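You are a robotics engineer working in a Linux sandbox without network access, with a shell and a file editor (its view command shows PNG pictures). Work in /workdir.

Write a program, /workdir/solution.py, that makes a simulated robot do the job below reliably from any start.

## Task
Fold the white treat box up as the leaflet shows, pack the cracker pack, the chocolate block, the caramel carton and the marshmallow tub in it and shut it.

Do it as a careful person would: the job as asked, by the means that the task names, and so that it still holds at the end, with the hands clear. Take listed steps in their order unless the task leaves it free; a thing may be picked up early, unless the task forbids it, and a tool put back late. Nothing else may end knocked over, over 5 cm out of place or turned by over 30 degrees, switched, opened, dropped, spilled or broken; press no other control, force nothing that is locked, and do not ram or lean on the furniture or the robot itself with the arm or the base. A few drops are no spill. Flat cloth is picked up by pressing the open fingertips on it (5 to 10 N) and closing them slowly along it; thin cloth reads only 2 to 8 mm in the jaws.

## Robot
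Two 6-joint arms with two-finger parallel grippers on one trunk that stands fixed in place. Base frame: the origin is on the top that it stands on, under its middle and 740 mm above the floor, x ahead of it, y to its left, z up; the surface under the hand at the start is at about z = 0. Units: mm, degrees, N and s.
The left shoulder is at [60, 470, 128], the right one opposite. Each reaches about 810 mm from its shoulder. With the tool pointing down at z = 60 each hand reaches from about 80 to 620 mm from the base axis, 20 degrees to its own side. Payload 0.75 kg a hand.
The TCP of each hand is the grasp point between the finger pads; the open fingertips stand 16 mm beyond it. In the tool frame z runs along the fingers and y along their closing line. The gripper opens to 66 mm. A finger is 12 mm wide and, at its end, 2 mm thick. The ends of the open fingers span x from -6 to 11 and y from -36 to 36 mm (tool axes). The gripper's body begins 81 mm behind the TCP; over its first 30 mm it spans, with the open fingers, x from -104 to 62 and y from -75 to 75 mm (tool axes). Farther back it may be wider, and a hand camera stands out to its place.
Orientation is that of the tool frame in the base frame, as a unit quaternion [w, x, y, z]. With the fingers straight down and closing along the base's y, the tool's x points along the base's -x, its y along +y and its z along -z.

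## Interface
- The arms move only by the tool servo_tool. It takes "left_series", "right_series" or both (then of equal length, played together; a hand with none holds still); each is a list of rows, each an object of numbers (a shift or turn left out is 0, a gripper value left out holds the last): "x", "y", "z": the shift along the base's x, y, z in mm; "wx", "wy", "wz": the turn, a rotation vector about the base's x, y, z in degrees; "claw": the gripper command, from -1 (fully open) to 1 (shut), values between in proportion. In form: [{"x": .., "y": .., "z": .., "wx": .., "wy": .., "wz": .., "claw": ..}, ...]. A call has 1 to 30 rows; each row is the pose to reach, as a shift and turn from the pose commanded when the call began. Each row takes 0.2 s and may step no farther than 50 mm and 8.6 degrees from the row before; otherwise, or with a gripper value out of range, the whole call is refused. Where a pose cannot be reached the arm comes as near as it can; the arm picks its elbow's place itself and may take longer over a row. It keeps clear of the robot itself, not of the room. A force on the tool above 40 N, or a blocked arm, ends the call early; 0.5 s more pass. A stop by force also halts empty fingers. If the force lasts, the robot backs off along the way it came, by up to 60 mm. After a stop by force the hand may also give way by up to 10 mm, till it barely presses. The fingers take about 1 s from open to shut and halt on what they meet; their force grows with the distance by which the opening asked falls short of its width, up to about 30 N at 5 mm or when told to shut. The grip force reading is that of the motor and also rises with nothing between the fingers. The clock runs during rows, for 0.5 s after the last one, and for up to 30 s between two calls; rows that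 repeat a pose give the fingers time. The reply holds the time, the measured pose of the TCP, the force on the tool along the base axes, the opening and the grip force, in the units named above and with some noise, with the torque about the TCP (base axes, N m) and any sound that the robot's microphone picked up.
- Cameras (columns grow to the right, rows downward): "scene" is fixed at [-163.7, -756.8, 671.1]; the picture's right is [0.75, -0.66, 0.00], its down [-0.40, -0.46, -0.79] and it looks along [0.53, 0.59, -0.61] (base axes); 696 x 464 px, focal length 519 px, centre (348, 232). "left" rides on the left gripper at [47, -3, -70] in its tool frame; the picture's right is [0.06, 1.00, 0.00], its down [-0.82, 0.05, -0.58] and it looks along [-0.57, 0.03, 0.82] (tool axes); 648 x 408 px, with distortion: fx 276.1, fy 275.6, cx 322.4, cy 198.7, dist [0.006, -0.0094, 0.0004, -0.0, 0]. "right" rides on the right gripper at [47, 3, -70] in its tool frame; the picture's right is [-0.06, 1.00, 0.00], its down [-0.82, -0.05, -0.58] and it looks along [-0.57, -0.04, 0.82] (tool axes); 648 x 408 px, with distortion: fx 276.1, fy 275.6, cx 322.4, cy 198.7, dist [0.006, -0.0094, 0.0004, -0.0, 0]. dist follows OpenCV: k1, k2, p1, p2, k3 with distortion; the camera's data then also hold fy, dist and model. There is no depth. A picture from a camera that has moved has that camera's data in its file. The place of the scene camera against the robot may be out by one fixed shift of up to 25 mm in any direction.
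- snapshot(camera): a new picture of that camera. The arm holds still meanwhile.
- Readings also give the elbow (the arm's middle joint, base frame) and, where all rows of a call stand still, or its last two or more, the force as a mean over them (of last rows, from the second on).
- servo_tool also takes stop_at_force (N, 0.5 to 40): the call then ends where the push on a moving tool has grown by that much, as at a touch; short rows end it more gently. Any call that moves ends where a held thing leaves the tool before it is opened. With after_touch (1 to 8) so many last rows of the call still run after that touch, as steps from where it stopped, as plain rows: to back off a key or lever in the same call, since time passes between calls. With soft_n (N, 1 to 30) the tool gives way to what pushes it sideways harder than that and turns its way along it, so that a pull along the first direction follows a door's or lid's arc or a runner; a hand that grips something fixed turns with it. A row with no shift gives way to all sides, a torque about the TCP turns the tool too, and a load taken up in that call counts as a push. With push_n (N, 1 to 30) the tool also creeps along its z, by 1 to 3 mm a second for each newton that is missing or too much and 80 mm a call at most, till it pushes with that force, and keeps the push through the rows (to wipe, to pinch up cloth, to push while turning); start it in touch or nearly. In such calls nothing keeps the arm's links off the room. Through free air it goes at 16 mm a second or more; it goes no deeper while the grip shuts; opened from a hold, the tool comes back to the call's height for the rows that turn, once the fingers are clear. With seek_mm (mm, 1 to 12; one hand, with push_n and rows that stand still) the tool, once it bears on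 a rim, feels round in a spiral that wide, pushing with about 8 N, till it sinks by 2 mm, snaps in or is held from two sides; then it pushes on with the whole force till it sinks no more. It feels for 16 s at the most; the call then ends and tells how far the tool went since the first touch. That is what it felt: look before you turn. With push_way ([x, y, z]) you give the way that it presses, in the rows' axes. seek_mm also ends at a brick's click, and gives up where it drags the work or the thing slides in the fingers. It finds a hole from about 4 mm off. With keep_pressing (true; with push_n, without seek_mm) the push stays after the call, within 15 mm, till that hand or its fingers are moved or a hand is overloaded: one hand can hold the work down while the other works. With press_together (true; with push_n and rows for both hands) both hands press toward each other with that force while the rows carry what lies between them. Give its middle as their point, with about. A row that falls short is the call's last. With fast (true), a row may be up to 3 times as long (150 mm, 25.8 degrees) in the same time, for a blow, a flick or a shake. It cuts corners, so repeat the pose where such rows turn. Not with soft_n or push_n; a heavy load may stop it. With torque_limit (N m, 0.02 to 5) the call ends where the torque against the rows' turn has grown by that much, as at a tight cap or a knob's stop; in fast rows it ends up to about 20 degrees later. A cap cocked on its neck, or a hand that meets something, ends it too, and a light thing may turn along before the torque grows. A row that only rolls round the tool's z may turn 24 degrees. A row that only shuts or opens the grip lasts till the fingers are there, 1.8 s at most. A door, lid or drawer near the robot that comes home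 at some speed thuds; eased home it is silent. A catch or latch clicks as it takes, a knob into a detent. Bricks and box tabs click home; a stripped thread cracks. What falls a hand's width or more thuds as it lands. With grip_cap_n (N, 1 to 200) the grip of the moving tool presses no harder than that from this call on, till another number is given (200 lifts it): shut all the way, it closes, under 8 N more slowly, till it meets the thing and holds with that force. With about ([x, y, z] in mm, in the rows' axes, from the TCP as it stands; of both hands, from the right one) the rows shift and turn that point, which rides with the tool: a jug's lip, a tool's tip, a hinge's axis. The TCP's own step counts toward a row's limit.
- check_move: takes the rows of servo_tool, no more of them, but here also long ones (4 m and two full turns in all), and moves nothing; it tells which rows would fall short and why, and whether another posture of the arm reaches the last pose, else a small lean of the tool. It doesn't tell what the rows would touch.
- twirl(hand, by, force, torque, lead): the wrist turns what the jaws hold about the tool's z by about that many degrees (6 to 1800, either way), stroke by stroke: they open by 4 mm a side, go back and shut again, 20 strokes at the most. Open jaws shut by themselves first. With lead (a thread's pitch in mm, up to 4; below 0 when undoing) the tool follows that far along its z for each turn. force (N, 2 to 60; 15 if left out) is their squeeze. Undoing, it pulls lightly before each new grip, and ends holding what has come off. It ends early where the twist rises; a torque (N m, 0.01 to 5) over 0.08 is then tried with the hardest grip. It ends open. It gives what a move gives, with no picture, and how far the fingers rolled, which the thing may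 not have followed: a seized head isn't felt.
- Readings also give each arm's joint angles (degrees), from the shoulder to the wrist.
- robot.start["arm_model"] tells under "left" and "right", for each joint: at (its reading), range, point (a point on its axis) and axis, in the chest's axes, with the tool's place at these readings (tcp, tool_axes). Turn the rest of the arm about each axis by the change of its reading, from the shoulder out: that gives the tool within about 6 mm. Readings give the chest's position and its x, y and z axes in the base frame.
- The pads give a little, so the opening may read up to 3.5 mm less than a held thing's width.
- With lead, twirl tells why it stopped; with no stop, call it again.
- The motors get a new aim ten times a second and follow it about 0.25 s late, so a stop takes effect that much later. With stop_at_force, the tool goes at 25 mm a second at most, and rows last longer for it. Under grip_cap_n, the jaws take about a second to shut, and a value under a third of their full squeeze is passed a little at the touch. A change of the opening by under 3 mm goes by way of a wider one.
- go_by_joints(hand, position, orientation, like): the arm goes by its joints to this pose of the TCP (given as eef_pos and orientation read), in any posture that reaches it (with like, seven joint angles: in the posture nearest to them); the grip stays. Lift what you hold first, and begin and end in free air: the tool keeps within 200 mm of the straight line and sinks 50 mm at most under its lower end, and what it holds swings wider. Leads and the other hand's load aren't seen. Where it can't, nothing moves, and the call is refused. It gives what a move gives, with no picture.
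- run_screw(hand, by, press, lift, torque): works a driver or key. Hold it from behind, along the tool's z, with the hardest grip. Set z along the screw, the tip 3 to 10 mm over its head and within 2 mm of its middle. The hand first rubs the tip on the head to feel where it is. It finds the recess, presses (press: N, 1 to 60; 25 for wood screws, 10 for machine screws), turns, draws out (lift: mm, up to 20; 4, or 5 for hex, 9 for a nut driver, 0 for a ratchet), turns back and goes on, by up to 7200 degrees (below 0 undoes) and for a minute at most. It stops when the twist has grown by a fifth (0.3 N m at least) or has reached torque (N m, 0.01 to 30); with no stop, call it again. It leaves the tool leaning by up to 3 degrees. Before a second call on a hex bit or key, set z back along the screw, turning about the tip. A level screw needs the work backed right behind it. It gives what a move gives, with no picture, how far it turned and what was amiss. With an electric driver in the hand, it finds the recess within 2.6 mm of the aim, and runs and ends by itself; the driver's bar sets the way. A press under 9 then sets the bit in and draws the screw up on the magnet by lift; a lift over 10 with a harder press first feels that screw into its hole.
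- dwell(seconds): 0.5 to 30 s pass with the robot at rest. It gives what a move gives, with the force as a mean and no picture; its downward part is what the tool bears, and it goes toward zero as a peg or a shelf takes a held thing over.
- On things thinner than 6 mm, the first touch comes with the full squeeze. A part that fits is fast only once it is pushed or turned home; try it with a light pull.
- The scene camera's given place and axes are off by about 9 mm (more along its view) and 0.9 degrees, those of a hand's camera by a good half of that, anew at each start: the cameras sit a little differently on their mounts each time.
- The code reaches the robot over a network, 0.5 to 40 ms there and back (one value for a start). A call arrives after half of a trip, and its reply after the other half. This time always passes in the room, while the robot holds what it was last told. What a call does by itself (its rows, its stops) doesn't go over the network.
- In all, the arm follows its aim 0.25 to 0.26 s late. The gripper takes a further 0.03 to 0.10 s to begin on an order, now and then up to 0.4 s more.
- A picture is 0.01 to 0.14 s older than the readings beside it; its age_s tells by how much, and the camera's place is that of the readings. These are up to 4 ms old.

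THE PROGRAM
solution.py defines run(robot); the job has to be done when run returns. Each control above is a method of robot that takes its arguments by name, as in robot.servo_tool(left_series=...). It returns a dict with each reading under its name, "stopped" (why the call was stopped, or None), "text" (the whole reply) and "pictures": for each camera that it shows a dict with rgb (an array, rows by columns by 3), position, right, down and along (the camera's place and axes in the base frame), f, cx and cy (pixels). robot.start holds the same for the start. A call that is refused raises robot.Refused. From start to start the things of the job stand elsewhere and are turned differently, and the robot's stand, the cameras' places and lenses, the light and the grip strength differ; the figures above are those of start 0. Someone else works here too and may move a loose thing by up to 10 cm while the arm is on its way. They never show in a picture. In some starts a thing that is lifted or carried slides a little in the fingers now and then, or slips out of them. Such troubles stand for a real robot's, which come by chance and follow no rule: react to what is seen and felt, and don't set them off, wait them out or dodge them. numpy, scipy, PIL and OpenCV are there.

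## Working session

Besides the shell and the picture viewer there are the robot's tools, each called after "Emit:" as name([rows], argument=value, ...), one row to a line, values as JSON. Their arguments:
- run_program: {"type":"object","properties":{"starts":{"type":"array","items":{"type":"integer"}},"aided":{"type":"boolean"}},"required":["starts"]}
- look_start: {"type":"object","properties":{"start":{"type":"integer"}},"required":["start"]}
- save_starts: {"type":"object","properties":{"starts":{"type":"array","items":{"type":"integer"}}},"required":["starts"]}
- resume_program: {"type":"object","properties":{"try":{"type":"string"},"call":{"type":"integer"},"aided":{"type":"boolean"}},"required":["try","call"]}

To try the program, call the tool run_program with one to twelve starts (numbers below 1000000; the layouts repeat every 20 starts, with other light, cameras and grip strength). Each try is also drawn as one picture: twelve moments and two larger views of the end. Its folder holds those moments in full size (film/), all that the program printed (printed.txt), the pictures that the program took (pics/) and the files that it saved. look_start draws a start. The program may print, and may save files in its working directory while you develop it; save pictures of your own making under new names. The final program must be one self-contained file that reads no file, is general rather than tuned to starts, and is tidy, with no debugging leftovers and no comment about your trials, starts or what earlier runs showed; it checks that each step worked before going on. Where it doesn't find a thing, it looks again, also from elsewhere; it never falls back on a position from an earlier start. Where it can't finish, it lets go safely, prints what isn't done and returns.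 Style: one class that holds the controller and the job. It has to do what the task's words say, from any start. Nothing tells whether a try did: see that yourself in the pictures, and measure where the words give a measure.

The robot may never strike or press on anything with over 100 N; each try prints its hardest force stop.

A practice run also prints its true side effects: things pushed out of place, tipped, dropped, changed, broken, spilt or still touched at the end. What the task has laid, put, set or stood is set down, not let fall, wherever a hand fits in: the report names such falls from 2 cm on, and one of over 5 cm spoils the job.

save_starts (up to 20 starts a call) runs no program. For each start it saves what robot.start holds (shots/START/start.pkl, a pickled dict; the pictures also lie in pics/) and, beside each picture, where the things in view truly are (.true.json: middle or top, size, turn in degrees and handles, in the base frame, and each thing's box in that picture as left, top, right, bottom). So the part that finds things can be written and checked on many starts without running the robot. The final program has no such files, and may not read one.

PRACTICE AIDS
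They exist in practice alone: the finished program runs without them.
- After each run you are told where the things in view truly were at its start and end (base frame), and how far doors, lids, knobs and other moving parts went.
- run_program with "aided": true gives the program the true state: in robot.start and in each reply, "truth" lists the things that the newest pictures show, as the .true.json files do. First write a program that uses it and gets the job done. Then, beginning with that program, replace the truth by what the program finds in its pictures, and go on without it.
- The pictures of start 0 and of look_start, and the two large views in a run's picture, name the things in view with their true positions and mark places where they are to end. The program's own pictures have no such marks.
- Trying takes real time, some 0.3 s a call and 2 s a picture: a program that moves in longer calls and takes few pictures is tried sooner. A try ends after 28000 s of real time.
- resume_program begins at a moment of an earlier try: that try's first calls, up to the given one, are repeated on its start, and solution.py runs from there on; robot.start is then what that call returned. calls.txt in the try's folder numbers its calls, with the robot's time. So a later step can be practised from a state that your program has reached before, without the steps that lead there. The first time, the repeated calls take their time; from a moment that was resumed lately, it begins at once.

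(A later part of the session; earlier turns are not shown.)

```bash
cd /workdir/src; python sum.py 073 200; python tt.py 073; cut -c1-400 ../runs/073_start344/out.txt; python tt.py 073_start344 all; cat sc.py show.py
```

```text
341 87 #sta l l l ; 459 #tffei | LFE~-2/-12 slide | |LS82 LFE93 ; 645 #tfbei | slide | !676 force | |LBE92 ; 707 #tnbei | RBE~-4/-11 |RBE92 ; 1021 #pt | l | l | l | l | ; 1216 DONE t=2246
342 86 #sta l l l l ; 600 #rfwoe | !620 the inner wall does not pass over the ears |FW43 WT32 |LS89 RS89 LFE90 FW90 WT79 IW100 ; 760 #cfw | slide | | |LW6 |LW27 slide | |LW32 |LW58 |LW94 ; 899 #cnw | slide | |RW16 !947 force |RW55 |RW93 ; 1064 #pt | l | l | l | l | ; 1256 DONE t=2313
343 88 #sta l l l !153 the caramel carton is not in the hand l ; 274 #rfs | slide | |LS13 |LS29 |LS64 |LS72 |LS80 slide | |LS84 |LS87 ; 429 #rns | !443 force | slide | |RS9 |RS30 |RS68 |RS80 |RS84 ; 552 #tffei | slide | !582 force | |LS84 LFE92 ; 821 #cfw | slide | |LW15 |LW27 slide | |LW74 LW~69/74 |LW96 ; 1115 #pt | l | l | l | l | ; 1306 DONE t=2401
344 89 #sta l !101 the cracker pack is not in the hand survey survey !157 the cracker pack is not to be seen survey survey !200 the cracker pack is not to be seen survey survey !255 the cracker pack is no ; 1388 FAILED
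345 87 #sta l l ; 224 #rfs | slide | |LS11 !271 force |LS20 |LS32 |LS38 slide | |LS69 |LS80 |LS85 ; 379 #rns | slide | |RS5 | |RS36 |RS68 |RS78 |RS82 slide | |RS85 ; 579 #tnfei | RFE~-3/-10 |RS83 RFE93 ; 695 #tfbei |WT89 IW90 slide | |LBE93 LBE~-1/93 |LBE97 LBE~-2/97 |LBE100 LBE~-1/100 | ; 937 #cnw | slide | | | |RW18 |RW66 |RW95 ; 1129 #pt | l | l | l | l | ; 1329 DONE t=2437
347 87 #sta l l l ; 384 #rns | slide | | | | | |RS10 !482 force | |RS36 |RS68 |RS79 |RS83 ; 555 #tffei | slide | !585 force | !600 force | |LS82 LFE93 ; 692 #rfwoe | |LS85 RS84 LFE88 RFE88 FW50 WT51 IW63 |LS88 RS88 FW90 WT75 IW104 WT~92/75 ; 861 #cfw | slide | |LW6 |LW22 slide | |LW38 |LW76 slide | |LW96 ; 1003 #cnw | slide | | | | | |RW4 |RW29 |RW69 slide | |RW96 ; 1254 #pt | l !1275 stopped in row 6 (left hand): the held thing left  | l | l | l | l | ; 1470 DONE t=2674
350 86 #sta l l ; 302 #rns | slide | | | | |RS3 |RS10 |RS26 |RS64 |RS70 slide | |RS79 |RS85 RS~72/85 | ; 508 #tffei | LFE~-3/-13 slide | |LS82 LFE90 ; 554 #tnfei | RFE~-3/-23 slide | RFE~-3/-23 |RS82 RFE92 ; 795 #cfw | slide | |LW6 |LW17 |LW35 slide | |LW71 |LW94 ; 1100 #pt | l | l | l | l | ; 1293 DONE t=2309
351 87 #sta l l ; 227 #rfs | slide | |LS13 !274 force |LS24 |LS37 slide | |LS70 |LS80 |LS85 ; 367 #rns | slide | | | |RS10 |RS27 !454 force |RS48 slide | |RS68 |RS80 |RS84 ; 624 #rfwoe | |LS89 RS89 LFE90 RFE90 FW90 WT77 IW102 WT~105/77 ; 877 #cnw | slide | | |RW8 |RW34 |RW77 |RW94 ; 1070 #pt | l | l | l | l | ; 1265 DONE t=2312
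354 88 #sta l l !124 the chocolate block is not in the hand l l l ; 224 #sctm | slide | slide | slide | slide | ; 333 #rfs | slide | |LS14 |LS28 |LS39 slide | |LS69 |LS79 |LS82 |LS85 ; 687 #rfwoe | !710 the inner wall does not pass over the ears |LS85 RS84 FW46 WT47 IW15 IW~77/15 | ; 850 #cfw | slide | |LW6 |LW18 |LW27 slide | |LW66 |LW96 ; 1174 #pt | l | l | l !1258 stopped in row 6 (left hand): the held thing left  | l | l | ; 1400 DONE t=2588
355 91 #sta l l l ; 184 #sctm | slide | !213 force | ; 254 #rfs | slide | |LS14 |LS27 |LS42 slide | |LS70 |LS80 |LS83 |LS86 ; 626 #rfwoe | !654 force | ; 1024 #pt | l | l | l | l | ; 1215 DONE t=2220
356 88 #sta l l !125 the chocolate block is not in the hand l l l ; 307 #rfs | |LS4 |LS19 |LS32 |LS64 |LS72 |LS81 |LS85 ; 527 #tffei | LFE~-3/-12 slide | |LS82 LFE90 ; 655 #rfwoe | WT~-26/1 IW~47/23 !675 the inner wall does not pass over the ears |FW46 WT44 WT~92/44 IW~91/22 | ; 815 #cfw | slide | |LW9 |LW28 |LW40 slide | |LW74 |LW94 ; 939 #cnw | slide | | |RW4 |RW21 |RW67 |RW92 ; 1131 #pt | l | l | l | l | ; 1325 DONE t=2453
359 88 #sta l l !125 stopped in row 5 (left hand): the held thing left  l ; 477 #tffei | LFE~-4/-10 slide | |LS81 LFE94 ; 523 #tnfei | RFE~-4/-11 !533 force | RFE~-4/-11 |RS82 RFE92 ; 658 #tfbei |WT89 IW90 slide | |LBE90 LBE~95/90 ; 915 #cf | !925 force | !937 force | |FL8 |FL34 |FL61 ; 1044 #pt | l !1063 the cracker pack is not in the hand | l | l | l | l | ; 1265 DONE t=2310
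341 
342 
343 150:car[ 72 103 15]>[14 95 15] 152:car[14 95 15]>[ 4 92 15]
344 98:cra[263 56 15]>[267 72 15] 99:cra[267 72 15]>[279 116 15] 100:cra[279 116 15]>[275 117 30] 101:cra[275 117 30]>[270 106 26]
345 
347 
350 
351 
354 121:cho[356 96 10]>[341 104 10] 122:cho[341 104 10]>[298 126 10]
355 
356 123:cho[365 54 10]>[395 11 10] 125:cho[396 9 10]>[374 5 10]
359 1060:cra[ 87 193 15]>[ 40 194 15] 1061:cra[ 40 194 15]>[ 0 194 15]
56 cal True [6, 8] box [ 194.4 -269.    -3. ] shift [ 2.6  0.4 -0.1] res 0.20
0 #ffc survey
56 #ft survey
89 #sta l !101 the cracker pack is not in the hand survey survey !157 the cracker pack is not to be seen survey survey !200 the cracker pack is not to be seen survey survey !255 the cracker pack is not to be seen survey survey !324 the cracker pack is not to be seen survey survey !381 the cracker pack is not to be seen survey survey !437 the cracker pack is not to be seen survey survey !493 the cr
1388 FAILED
344 98:cra[263 56 15]>[267 72 15] 99:cra[267 72 15]>[279 116 15] 100:cra[279 116 15]>[275 117 30] 101:cra[275 117 30]>[270 106 26]
# sc.py TRY:n:cam ... -> montage of the first snapshot of that camera at or after call n
from load import *
ims=[]
for a in sys.argv[1:]:
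    d,n,c=a.split(':'); d=glob.glob(f'/workdir/runs/{d}*')[0]; L=pickle.load(open(d+'/log.pkl','rb')); snaps=[l for l in L if l['tag']=='snap']
    files=sorted(glob.glob(d+'/pics/*.png'),key=lambda f:int(os.path.basename(f).split('_')[0]))[-len(snaps):]
    f=[f for f,l in zip(files,snaps) if l['n']>=int(n) and list(l['pictures'])[0][0]==c][0]; ims.append(cv2.resize(cv2.imread(f)[...,::-1],(648,420)))
mont(ims,min(2,len(ims)))
# show.py TRY from to [hands] [angles...]
from load import *
exec(open('dbg.py').read().split('def truebox')[0])
d=glob.glob(f'/workdir/runs/{sys.argv[1]}*')[0]; L=pickle.load(open(d+'/log.pkl','rb')); H=[h for h in HANDS if h[0] in sys.argv[4]]; old=None
for l in L:
    if int(sys.argv[2])<=l['n']<=int(sys.argv[3]) and l['tag']!='snap':
        J=job(l); J.reading=l; b=l['tbox']+J.shift if l['tbox'] is not None else J.box; b[2]=wrap(b[2]); R=rot(z=b[2]); o=str(l['n'])
        for h in H:
            p,T=J.pose(h); o+=' %s%s off%s t%.1f F%s w%.1f g%.0f'%(h[0].upper(),((p-placed(b,NO_FORCE))@R).round(1),((p-J.goal[h][0])@R).round().astype(int),np.degrees(np.arcsin(T[2,1])),np.round(l[h+'_force']).astype(int),l[h+'_grip_width'],l[h+'_finger_force'])
        if old is None or norm(b-old)>1.5: o+=' box%s'%b.round().astype(int); old=b
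        print(' '.join(o.split()).replace('[ ','['),*['%s=%.0f'%(SN[n],a) for n,a in l['tang'].items() if SN[n] in sys.argv[5:]],'STOP'*bool(l.get('stopped')),l.get('heard') or '')
```

```bash
cd /workdir/src; cat > tl.py <<'E'
# tl.py TRY from to : timeline with treats
from load import *
d=glob.glob(f'/workdir/runs/{sys.argv[1]}*')[0]; L=pickle.load(open(d+'/log.pkl','rb')); P={}
for l in L:
    if int(sys.argv[2])<=l['n']<=int(sys.argv[3]):
        o='%d %s t%.1f'%(l['n'],l['tag'],l.get('t',0))
        if 'left_eef_pos' in l: J=job(l); J.reading=l; o+=' %s off%s w%.0f F%.0f'%(J.pose(LEFT)[0].astype(int),(J.pose(LEFT)[0]-J.goal[LEFT][0]).round().astype(int),l['left_grip_width'],norm(np.array(l['left_force'])))
        for t in l.get('truth',[]):
            if t['name'] in TREATS:
                p=vec(*t['centre'],t['yaw'])
                if norm(p-P.get(t['name'],p))>1.5: o+=' %s%s'%(t['name'][:3],p.astype(int))
                P[t['name']]=p
        print(' '.join(o.split()))
E
python tl.py 073_start344 89 103; python tl.py 073_start356 118 126;python tl.py 073_start354 117 124; python tl.py 073_start359 1056 1063;  python tl.py 071_start324 1103 1109; python tl.py 071_start336 147 152
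```

```text
89 snap t0.0
90 move t201.3 [265 55 116] off[-2 0 -2] w66 F5
91 snap t0.0
92 move t203.0 [266 53 91] off[-2 -1 -2] w66 F4
93 snap t0.0
94 move t206.7 [106 204 100] off[-1 1 2] w66 F3
95 snap t0.0
96 move t210.6 [265 56 96] off[-3 2 -2] w66 F12
97 snap t0.0
98 move t212.7 [267 54 72] off[0 0 4] w66 F5 cra[267 72 15 -35]
99 move t214.2 [267 55 45] off[-1 1 -1] w66 F3 cra[279 116 15 -36]
100 move t217.2 [268 52 8] off[ 0 -2 0] w66 F2 cra[275 117 30 -25]
101 move t221.3 [268 52 7] off[ 0 -2 -1] w0 F10 cra[270 106 26 -25]
102 move t223.4 [268 52 7] off[ 1 -2 -1] w11 F1
103 move t225.8 [266 55 98] off[-2 1 -2] w11 F4
118 snap t0.0
119 move t253.1 [405 83 96] off[ 2 -2 0] w66 F9
120 move t256.2 [364 47 98] off[1 0 2] w66 F12
121 snap t0.0
122 move t258.4 [365 45 73] off[ 2 -2 8] w66 F2
123 move t259.9 [363 47 45] off[0 0 2] w66 F10 cho[395 11 10 -86]
124 move t262.9 [365 45 9] off[ 2 -2 4] w66 F6 cho[396 9 10 -86]
125 move t267.0 [367 46 9] off[ 4 -1 4] w0 F4 cho[374 5 10 -72]
126 move t268.8 [365 44 9] off[ 2 -3 4] w11 F1 cho[377 5 10 -73]
117 move t257.2 [556 214 100] off[ 0 -1 5] w66 F19
118 snap t0.0
119 move t261.5 [351 89 92] off[ 1 -3 -3] w66 F10
120 snap t0.0
121 move t263.9 [352 88 70] off[ 2 -4 4] w66 F4 cho[ 341 104 10 -133]
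122 move t265.5 [350 90 42] off[ 0 -2 -2] w66 F3 cho[ 298 126 10 -135]
123 move t268.5 [349 92 7] off[-1 0 2] w66 F4
124 move t272.4 [348 93 8] off[-1 1 3] w0 F7
1056 move t1889.3 [267 42 101] off[2 0 3] w66 F3
1057 snap t0.0
1058 move t1894.6 [ 94 185 101] off[ 3 -3 3] w66 F2
1059 snap t0.0
1060 move t1896.5 [ 93 185 72] off[ 2 -4 4] w66 F3 cra[ 40 194 15 -91]
1061 move t1898.0 [ 93 187 46] off[ 2 -2 0] w66 F5 cra[ 0 194 15 -91]
1062 move t1901.1 [ 91 189 8] off[0 1 0] w66 F6
1063 move t1905.0 [ 91 189 9] off[0 1 1] w0 F6
1103 snap t0.0
1104 move t1982.2 [106 202 91] off[ 0 -3 -2] w64 F9
1105 snap t0.0
1106 move t1984.7 [108 200 69] off[ 1 -4 1] w64 F5 cra[ 75 204 15 -35]
1107 move t1986.2 [108 202 44] off[ 1 -2 -2] w64 F3 cra[ 19 199 15 -36]
1108 move t1989.1 [107 204 7] off[ 0 0 -1] w64 F7
1109 move t1992.5 [107 204 8] off[0 0 0] w0 F5
147 move t281.0 [360 45 94] off[-1 -3 4] w66 F7
148 snap t0.0
149 move t283.2 [361 45 71] off[-1 -3 5] w66 F9
150 move t284.7 [359 48 46] off[-2 0 3] w66 F8 cho[308 74 10 -76]
151 move t287.7 [363 43 20] off[ 2 -5 15] w66 F15 cho[310 72 10 -77]
152 move t289.2 [363 43 20] off[ 2 -5 15] w66 F15
```

```bash
cd /workdir/src; grep -A8 "#ciw" ../runs/073_start347/out.txt | cut -c1-200; tail -5 ../runs/073_start347/out.txt | cut -c1-200; for s in 342 354 356 355; do grep -A6 "#ciw" ../runs/073_start$s/out.txt | cut -c1-200|grep -v tfbei; done; cat mkdata.py ev.py ov.py fw.py
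```

```text
657 #ciw | | |IW14
692 #rfwoe | |LS85 RS84 LFE88 RFE88 FW50 WT51 IW63 |LS88 RS88 FW90 WT75 IW104 WT~92/75
769 !  click, click WT85 IW94
759 #pth |
771 #mrfl
788 #tfbei | slide | |LBE92
835 #tnbei | |RBE93
861 #cfw | slide | |LW6 |LW22 slide | |LW38 |LW76 slide | |LW96
1003 #cnw | slide | | | | | |RW4 |RW29 |RW69 slide | |RW96
1201 #rbw | slide | |BW22 LID-3 RW90
1275 ! row 6 (left hand): left the tool  
1254 #pt | l !1275 stopped in row 6 (left hand): the held thing left  | l | l | l | l |
1430 #sl | |BW90 LID62 |BW88 LID94 FL85
1470 DONE t=2674
578 #ciw | |IW17
600 #rfwoe | !620 the inner wall does not pass over the ears |FW43 WT32 |LS89 RS89 LFE90 FW90 WT79 IW100
668 !  click, click WT89 IW90
658 #pth |
670 #mrfl
734 #tnbei | |RBE92
665 #ciw | |IW13
736 !  click, click LS89 RS89 LFE90 RFE90 FW90 WT82 IW99
687 #rfwoe | !710 the inner wall does not pass over the ears |LS85 RS84 FW46 WT47 IW15 IW~77/15 |
748 #pth |
760 #mrfl
824 #tnbei | |RBE93
618 #ciw | |IW6 |IW23
701 !  click, click LS89 RS89 RFE90 FW90 WT82 IW99
655 #rfwoe | WT~-26/1 IW~47/23 !675 the inner wall does not pass over the ears |FW46 WT44 WT~92/44 IW~91/22 |
713 #pth |
725 #mrfl
789 #tnbei | |RBE92
604 #ciw | |
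654 ! row 7 (left hand):  at 40 N n click, click LS89 RS89 RFE90 FW90 WT82 IW99
626 #rfwoe | !654 force |
666 #pth |
678 #mrfl
743 #tnbei | |RBE93
# mkdata.py dirs... -> /workdir/data/<dir>.pkl : list of fit cases
from load import *
os.makedirs('/workdir/data',exist_ok=True)
for d in sys.argv[1:]:
    L=pickle.load(open(d+'/log.pkl','rb'))
    files=sorted(glob.glob(d+'/pics/*.png'),key=lambda f:int(os.path.basename(f).split('_')[0])); snaps=[l for l in L if l['tag']=='snap']; files=files[len(files)-len(snaps):]; k=0; S=[]; C=[]
    for l in L:
        if 'left_eef_pos' in l: rd={a:b for a,b in l.items() if a.startswith(('left_','right_'))}
        if l['tag']=='snap':
            (h,p),=l['pictures'].items(); f=files[k]; k+=1
            if h!='scene': S.append((h,p,os.path.abspath(f),rd))
        if 'fit' in l and 'state' in l:
            st=pickle.loads(l['state'])[0]
            C.append(dict(n=l['n'],snaps=S[-l['fit'][0]:],panels=l['fit'][1],box=l['fit'][2],angles=l['fit'][3],tbox=None if l['tbox'] is None else l['tbox']+st['shift'],tang=l['tang'],st={a:st.get(a) for a in('offsets','mount','white','k','attempt','box','angles')},d=os.path.basename(d)))
    pickle.dump(C,open('/workdir/data/'+os.path.basename(d)+'.pkl','wb')); print(d,len(C),end='; ')
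# ev.py PATTERN [thresh]
from cases import *
from multiprocessing import Pool
def one(c):
    J,V=setup(c); t=time.time(); P=tuple('wall top' if n=='inner wall' else n for n in c['panels']); J.fit_box(V,P,0); return J.box,J.angles,J.share,time.time()-t
if __name__=='__main__':
    C=[c for c in cases(sys.argv[1]) if c['tbox'] is not None and (len(sys.argv)<3 or eval(sys.argv[2]))]; R=Pool(2).map(one,C); E=[]
    G={}
    for c,(b,a,sh,t) in zip(C,R):
        e=wrap(b-c['tbox']); P=list(c['panels']); T=c['tang']
        da=[a[n]-T[n]+(a['inner wall']-T['inner wall'])*(n=='wall top')+(a['wall top']-T['wall top'])*(n=='inner wall')+(a['back wall']-T['back wall'])*(n=='lid') for n in P]
        G.setdefault(tuple(n.replace('far ','').replace('near ','') for n in P) or (c['st']['k'] or 0)//8,[]).append([*e,sh,t,*da])
        if norm(e)>5 or sh<.5 or da and max(map(abs,da))>(4 if len(P)<2 else 9): print(c['d'][:3]+c['d'][9:],c['n'],e.round(1),'%.2f'%sh,' '.join('%s %.0f/%.0f'%(SN[n],a[n],T[n]) for n in P))
    for k,g in G.items(): g=np.array(g); print(k,len(g),'mean',np.delete(g,3,1).mean(0),'sd',np.delete(g,[3,4],1).std(0),'share %.2f %.2f'%(g[:,3].min(),g[:,3].mean()))
# ov.py 058:572 ...  overlay of the fit (suffix t: truth)
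from cases import *
ims=[]
for a in sys.argv[1:]:
    p,n=a.split(':'); c=[c for c in cases(p) if c['n']==int(n.rstrip('t'))][0]; J,V=setup(c)
    if n[-1]=='t': J.box,J.angles=c['tbox'],dict(c['tang'],floor=0)
    else: J.fit_box(V,tuple('wall top' if n=='inner wall' else n for n in c['panels']),0)
    im=[draw(J,v,J.box,J.angles) for v in V]; ims+=im+[im[0]*0]*(3-len(im))
mont(ims,3,.7)
from load import *
for a in sys.argv[1:]:
    d,n0,n1=a.split(':'); L=pickle.load(open(glob.glob(f'/workdir/runs/{d}*')[0]+'/log.pkl','rb')); o=[]
    for l in L:
        if int(n0)<=l['n']<=int(n1) and l['tag']=='move' and l['tang']['front wall']>60:
            J=job(l); J.reading=l; b=l['tbox']+J.shift; p,T=J.pose(LEFT); f=(p-T[:,1]*l['left_grip_width']/2-placed(b,NO_FORCE))@rot(z=b[2]); t=l['tang']
            o.append('%d:%.0f/%.0f/%.0f(%.0f,%.0f)F%.0f,%.0f'%(l['n'],t['front wall'],t['wall top'],t['inner wall'],f[1],f[2],*l['left_force'][1:]))
    print(d,*o)
```

```bash
cd /workdir/src; python fw.py 073_start342:608:650 073_start354:695:735 073_start356:663:700 073_start347:700:752 073_start341:590:625; python mkdata.py ../runs/073* ../runs/071* >/dev/null; python - <<'E'
import pickle
for c in pickle.load(open('/workdir/data/073_start345.pkl','rb')):
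    if 'far back ear' in c['panels']: print(c['n'],c['tang']['far back ear'],c['box'],c['tbox'])
E
```

```text
073_start342 613:77/8/30(45,125)F12,-1 619:88/32/14(55,91)F-2,-2 620:79/33/34(65,80)F16,20 621:62/32/18(63,72)F-4,1 637:87/32/18(56,90)F2,-0 638:89/51/32(77,58)F7,6 639:91/60/37(74,52)F10,14 640:87/79/51(74,38)F-3,8 641:88/97/52(75,27)F7,5 642:88/97/53(72,21)F-2,6 643:89/97/62(77,16)F13,16 644:89/96/58(69,6)F6,-1 645:90/70/110(90,6)F7,-4 646:90/78/102(89,3)F1,22 647:90/78/101(81,5)F8,-1 648:90/78/101(78,96)F-14,2 649:90/78/100(77,96)F-14,2 650:90/79/100(77,96)F-12,0
073_start354 700:75/8/25(48,127)F12,-1 706:82/46/11(58,92)F3,-2 707:84/65/22(79,57)F6,5 708:84/86/26(78,47)F5,8 709:84/86/27(76,46)F10,14 710:85/85/31(75,45)F11,18 711:86/84/26(66,45)F2,3 727:82/47/15(58,91)F6,-1 728:82/72/22(81,55)F6,5 729:83/88/27(79,47)F7,7 730:85/87/35(74,42)F2,9 731:88/98/50(76,31)F6,6 732:88/98/53(73,23)F7,4 733:89/96/62(72,11)F-2,5 734:89/96/60(69,9)F-10,1 735:90/72/109(88,11)F-4,-2
073_start356 668:72/7/36(48,128)F11,-1 674:84/44/18(59,93)F5,-2 675:88/43/18(74,73)F7,16 676:86/42/18(69,80)F1,8 692:85/44/24(58,93)F0,-2 693:82/58/30(82,58)F7,6 694:83/78/40(80,47)F5,7 695:87/87/48(79,40)F6,8 696:88/97/52(78,31)F6,7 697:88/97/55(75,23)F8,2 698:89/97/62(78,19)F12,12 699:89/96/59(70,10)F-2,-1 700:90/72/109(89,12)F11,-6
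073_start347 705:79/8/24(44,126)F11,-2 711:87/45/12(55,92)F5,-1 712:88/60/21(77,57)F3,6 713:90/78/24(75,49)F6,6 714:89/82/27(72,46)F8,14 715:89/81/30(71,45)F12,18 716:90/72/49(68,39)F18,20 717:89/97/61(76,18)F-0,15 718:89/96/58(70,11)F11,0 719:89/81/85(79,11)F-8,4 720:90/70/108(87,13)F-2,-1 721:90/70/108(87,3)F-2,22 722:90/70/108(77,4)F3,-2 723:90/70/108(76,101)F9,-5 738:82/46/57(59,93)F3,-0 739:77/48/58(83,54)F9,4 740:78/56/69(82,46)F8,7 741:80/47/82(77,42)F5,10 742:89/72/99(83,21)F8,0 743:89/72/93(80,17)F11,1 744:89/76/93(80,10)F-4,5 745:88/75/86(74,6)F-9,-1 746:90/72/109(89,6)F-14,1 747:90/74/106(88,3)F3,17 748:90/74/104(81,5)F9,-2 749:90/75/104(80,101)F0,-1 750:90/75/104(79,101)F-1,-1 751:90/75/104(79,101)F-2,0 752:90/75/104(79,102)F5,-3
073_start341 591:86/46/13(56,91)F5,-2 592:87/61/24(78,57)F7,6 593:87/92/31(78,43)F7,6 594:88/92/41(76,38)F7,8 595:88/92/58(75,28)F8,6 596:89/97/57(74,19)F10,1 597:89/97/62(76,16)F12,13 598:88/94/62(70,7)F-7,2 599:90/70/110(89,7)F5,-5 600:90/79/101(89,3)F15,18 601:90/80/100(77,8)F2,2 602:90/80/100(77,99)F-6,-0 603:90/80/100(76,99)F-7,-0 604:90/80/100(77,100)F-7,1 605:90/80/100(77,100)F-8,-0 606:90/80/100(125,176)F-7,2 608:90/80/100(16,179)F-4,2 610:90/80/100(69,108)F-12,2 613:90/80/100(169,174)F-10,4 615:90/80/100(168,177)F-4,2 617:90/80/100(110,112)F7,-3 620:90/80/100(86,82)F-5,4 621:90/80/100(86,65)F-7,1 622:90/90/90(87,51)F-7,21 623:90/90/90(87,51)F-3,-0 624:89/90/90(89,96)F-0,-2 625:89/90/90(338,119)F-2,0
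703 -13.2 [246.53234507 -79.92040824  -1.81394886] [247.15242692 -80.31526766  -1.92307827]
723 -13.2 [ 2.25139000e+02  7.40070327e+01 -1.13986982e-02] [2.31798699e+02 6.47087513e+01 1.03295644e-01]
742 93.0 [229.25252891  62.5532397    0.36770571] [232.7164767   63.20946999   0.29837452]
761 97.2 [230.40529796  61.22683068   0.26554555] [232.7164767   64.20946999   0.29837452]
780 99.5 [230.20238772  61.87601547   0.31510566] [233.17283109  63.20973776   0.40192552]
799 100.7 [230.91906106  60.53822212   0.38474951] [233.17271703  62.45973835   0.40219613]
```

```bash
cd /workdir/src; python ov.py 073_start345:742 073_start345:742t; cat cases.py
```

```text
from load import *
exec(open('/workdir/src/dbg.py').read().split('def truebox')[0])
def cases(pat): return sum([pickle.load(open(f,'rb')) for f in sorted(glob.glob(f'/workdir/data/{pat}*.pkl'))],[])
def setup(c):
    J=TreatBoxJob.__new__(TreatBoxJob); vars(J).update(c['st']); J.rim,J.card_map=RIM; V=[]
    for h,p,f,rd in c['snaps']:
        J.reading=rd; V.append(J.view(h,dict(p,rgb=cv2.imread(f)[...,::-1])))
    J.box=c['box'].copy(); J.angles=dict(c['angles']); return J,V
def draw(J,v,box,ang):
    im=np.array(v.lens['rgb']).copy(); e=J.card_edges(v,box,ang); m,a,s=J.edge_pixels(e,box,ang); fr=J.pick(v.free,m)>.5
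    for p,l in zip(m[fr],e.line[fr]): cv2.circle(im,tuple(np.rint(p*4).astype(int)),5,(255,255,0) if l else (255,0,0),-1,cv2.LINE_AA,2)
    return im
```

View /workdir/tmp/a.png

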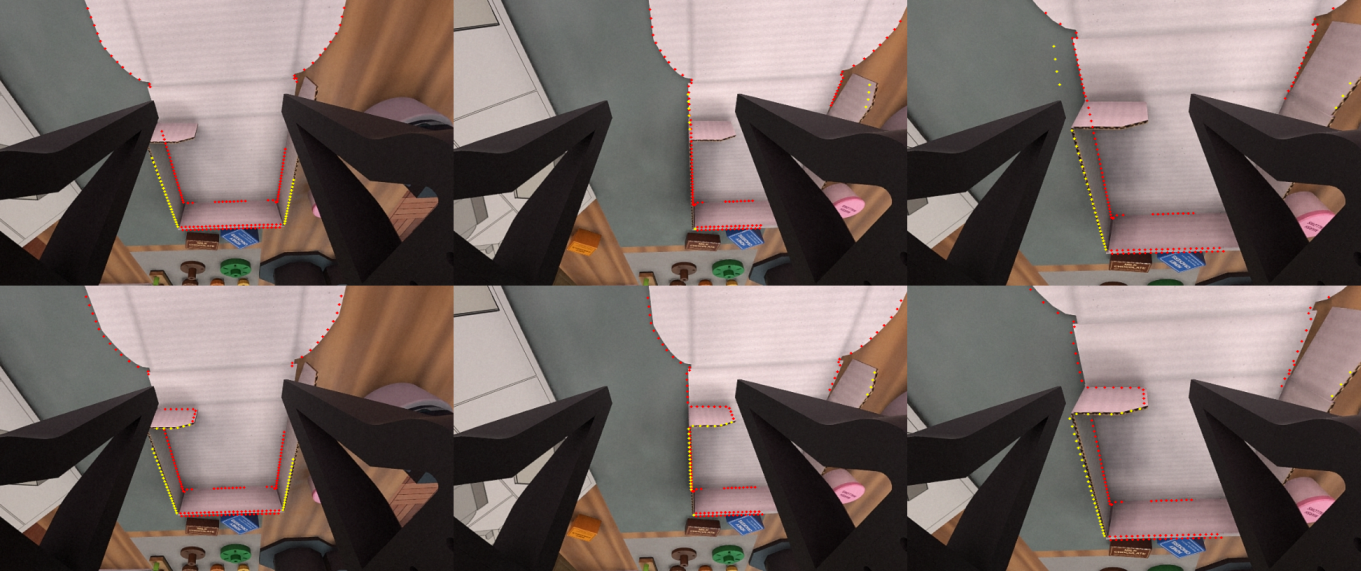

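```bash
cd /workdir/src; cat > em.py <<'E'
# em.py PATTERN : margin of the ear decision
from cases import *
from multiprocessing import Pool
cv2.setNumThreads(1)
def one(c):
    J,V=setup(c); n=c['panels'][0]; A=dict(J.angles); box=J.refine(V,J.vote(V,c['tbox'],A,{n},12),A,but={n})[0]
    s={a:J.agreement(V,box,{**A,n:a}) for a in FOLDS['ear']}; t=c['tang'][n]>65
    m=max(v for a,v in s.items() if a>65)-max(v for a,v in s.items() if a<=65)
    return n,t,round(float(m),1),c['d'][:3]+c['d'][9:]+':%d'%c['n']
C=[c for p in sys.argv[1:] for c in cases(p) if c['tbox'] is not None and c['panels'] and c['panels'][0].endswith('ear')]
R=Pool(2).map(one,C)
for n in sorted({r[0] for r in R}):
    for t in (1,0):
        r=sorted((x[2:] for x in R if x[:2]==(n,t)),reverse=not t); print(n,t,len(r),'median',r[len(r)//2][0],*r[:4])
E
time python em.py 07 065
```

```text
far back ear 1 31 median 2.5 (-0.7, '073345:761') (-0.2, '073345:780') (0.1, '073345:742') (0.2, '073345:799')
far back ear 0 60 median -26.6 (-16.7, '065316:756') (-20.2, '071336:814') (-21.3, '071320:732') (-21.8, '073351:722')
far front ear 1 34 median 22.1 (17.8, '065309:546') (18.3, '065313:538') (18.5, '073359:523') (19.4, '071337:543')
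far front ear 0 73 median -16.9 (-11.5, '071336:569') (-12.0, '071333:513') (-12.2, '065309:508') (-12.9, '071326:542')
near back ear 1 28 median 7.9 (2.6, '065309:762') (3.8, '071326:787') (4.7, '073343:821') (4.9, '065316:801')
near back ear 0 28 median -25.5 (-21.6, '071328:777') (-22.5, '065318:798') (-22.7, '073345:806') (-22.9, '073350:776')
near front ear 1 34 median 23.1 (16.8, '065309:591') (17.2, '071337:588') (19.6, '065318:559') (20.0, '071323:575')
near front ear 0 54 median -18.1 (-9.6, '071324:584') (-10.2, '071324:565') (-10.9, '071337:550') (-11.9, '071337:569')
real	2m55.352s
user	5m35.493s
sys	0m8.534s
```

```bash
cd /workdir/src; python - <<'E'
from ed import *
f='c_see.py'
sub(f,'''        step = (abs(fall) > .45) & (abs(sight[:, 2]) > .25) & (cut | (fall > 0))
''','''        shaded = cut & np.array([not name.endswith("back ear") for name in PANELS])[rim.panel]
        step = (abs(fall) > .45) & (abs(sight[:, 2]) > .25) & (shaded | (fall > 0))
''')
E
time python em.py 07 065
```

```text
far back ear 1 31 median 10.7 (8.5, '073350:769') (9.2, '071329:729') (9.3, '071320:751') (9.4, '073355:743')
far back ear 0 60 median -16.3 (-6.8, '065316:756') (-7.7, '071336:814') (-10.2, '071336:794') (-11.7, '065316:736')
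far front ear 1 34 median 22.2 (17.8, '065309:546') (18.4, '065313:538') (18.4, '073359:523') (19.4, '071337:543')
far front ear 0 73 median -16.9 (-11.5, '071336:569') (-12.0, '071333:513') (-12.2, '065309:508') (-12.9, '071326:542')
near back ear 1 28 median 10.8 (8.5, '065316:801') (8.8, '065309:762') (8.9, '071326:787') (8.9, '071329:755')
near back ear 0 28 median -12.8 (-9.7, '071328:777') (-10.2, '065318:798') (-10.4, '073350:776') (-10.4, '071336:840')
near front ear 1 34 median 22.9 (17.1, '071337:588') (17.4, '065309:591') (19.6, '065318:559') (20.0, '071323:575')
near front ear 0 54 median -18.1 (-9.6, '071324:584') (-10.2, '071324:565') (-10.9, '071337:550') (-11.9, '071337:569')
real	2m48.214s
user	5m21.059s
sys	0m7.767s
```

```bash
cd /workdir/src; python - <<'E'
from ed import *
f='d_treats.py'
sub(f,'''        self.move(hand, (tip + 60 * UP, tool), settle=1)
        self.approach(hand, (tip + 38 * UP, tool))
''','''        """Goes down to a treat, with a last look from just above it, and lifts it."""
        self.travel(hand, tip + 60 * UP, tool, over=85)
        self.approach(hand, (tip + 38 * UP, tool))
        score, seen = self.match_treat(self.look(hand), name, tip, 30)
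        if score < .3 or norm((seen - self.treats[name])[:2]) > 8:
            raise InterruptedError(f"the {name} is no longer under the hand")
''')
sub(f,'if all(self.glance(hand, *end) for end in ends):','if self.glance(hand, *ends[0]):')
sub('dbg.py',"    def survey(s,h)","""    def match_treat(s,v,n,c,r,*a):
        m=super().match_treat(v,n,c,r,*a)
        if r==30: s.note+='(%s%.0f,%.0f)'%(n[:2],100*m[0],norm((m[1]-s.treats[n])[:2]))
        return m
    def survey(s,h)""")
open('x8.py','w').write("def experiment(j): j.play('setting the treats')\n")
E
./mk.sh x8.py
```

```text
(no output)
```

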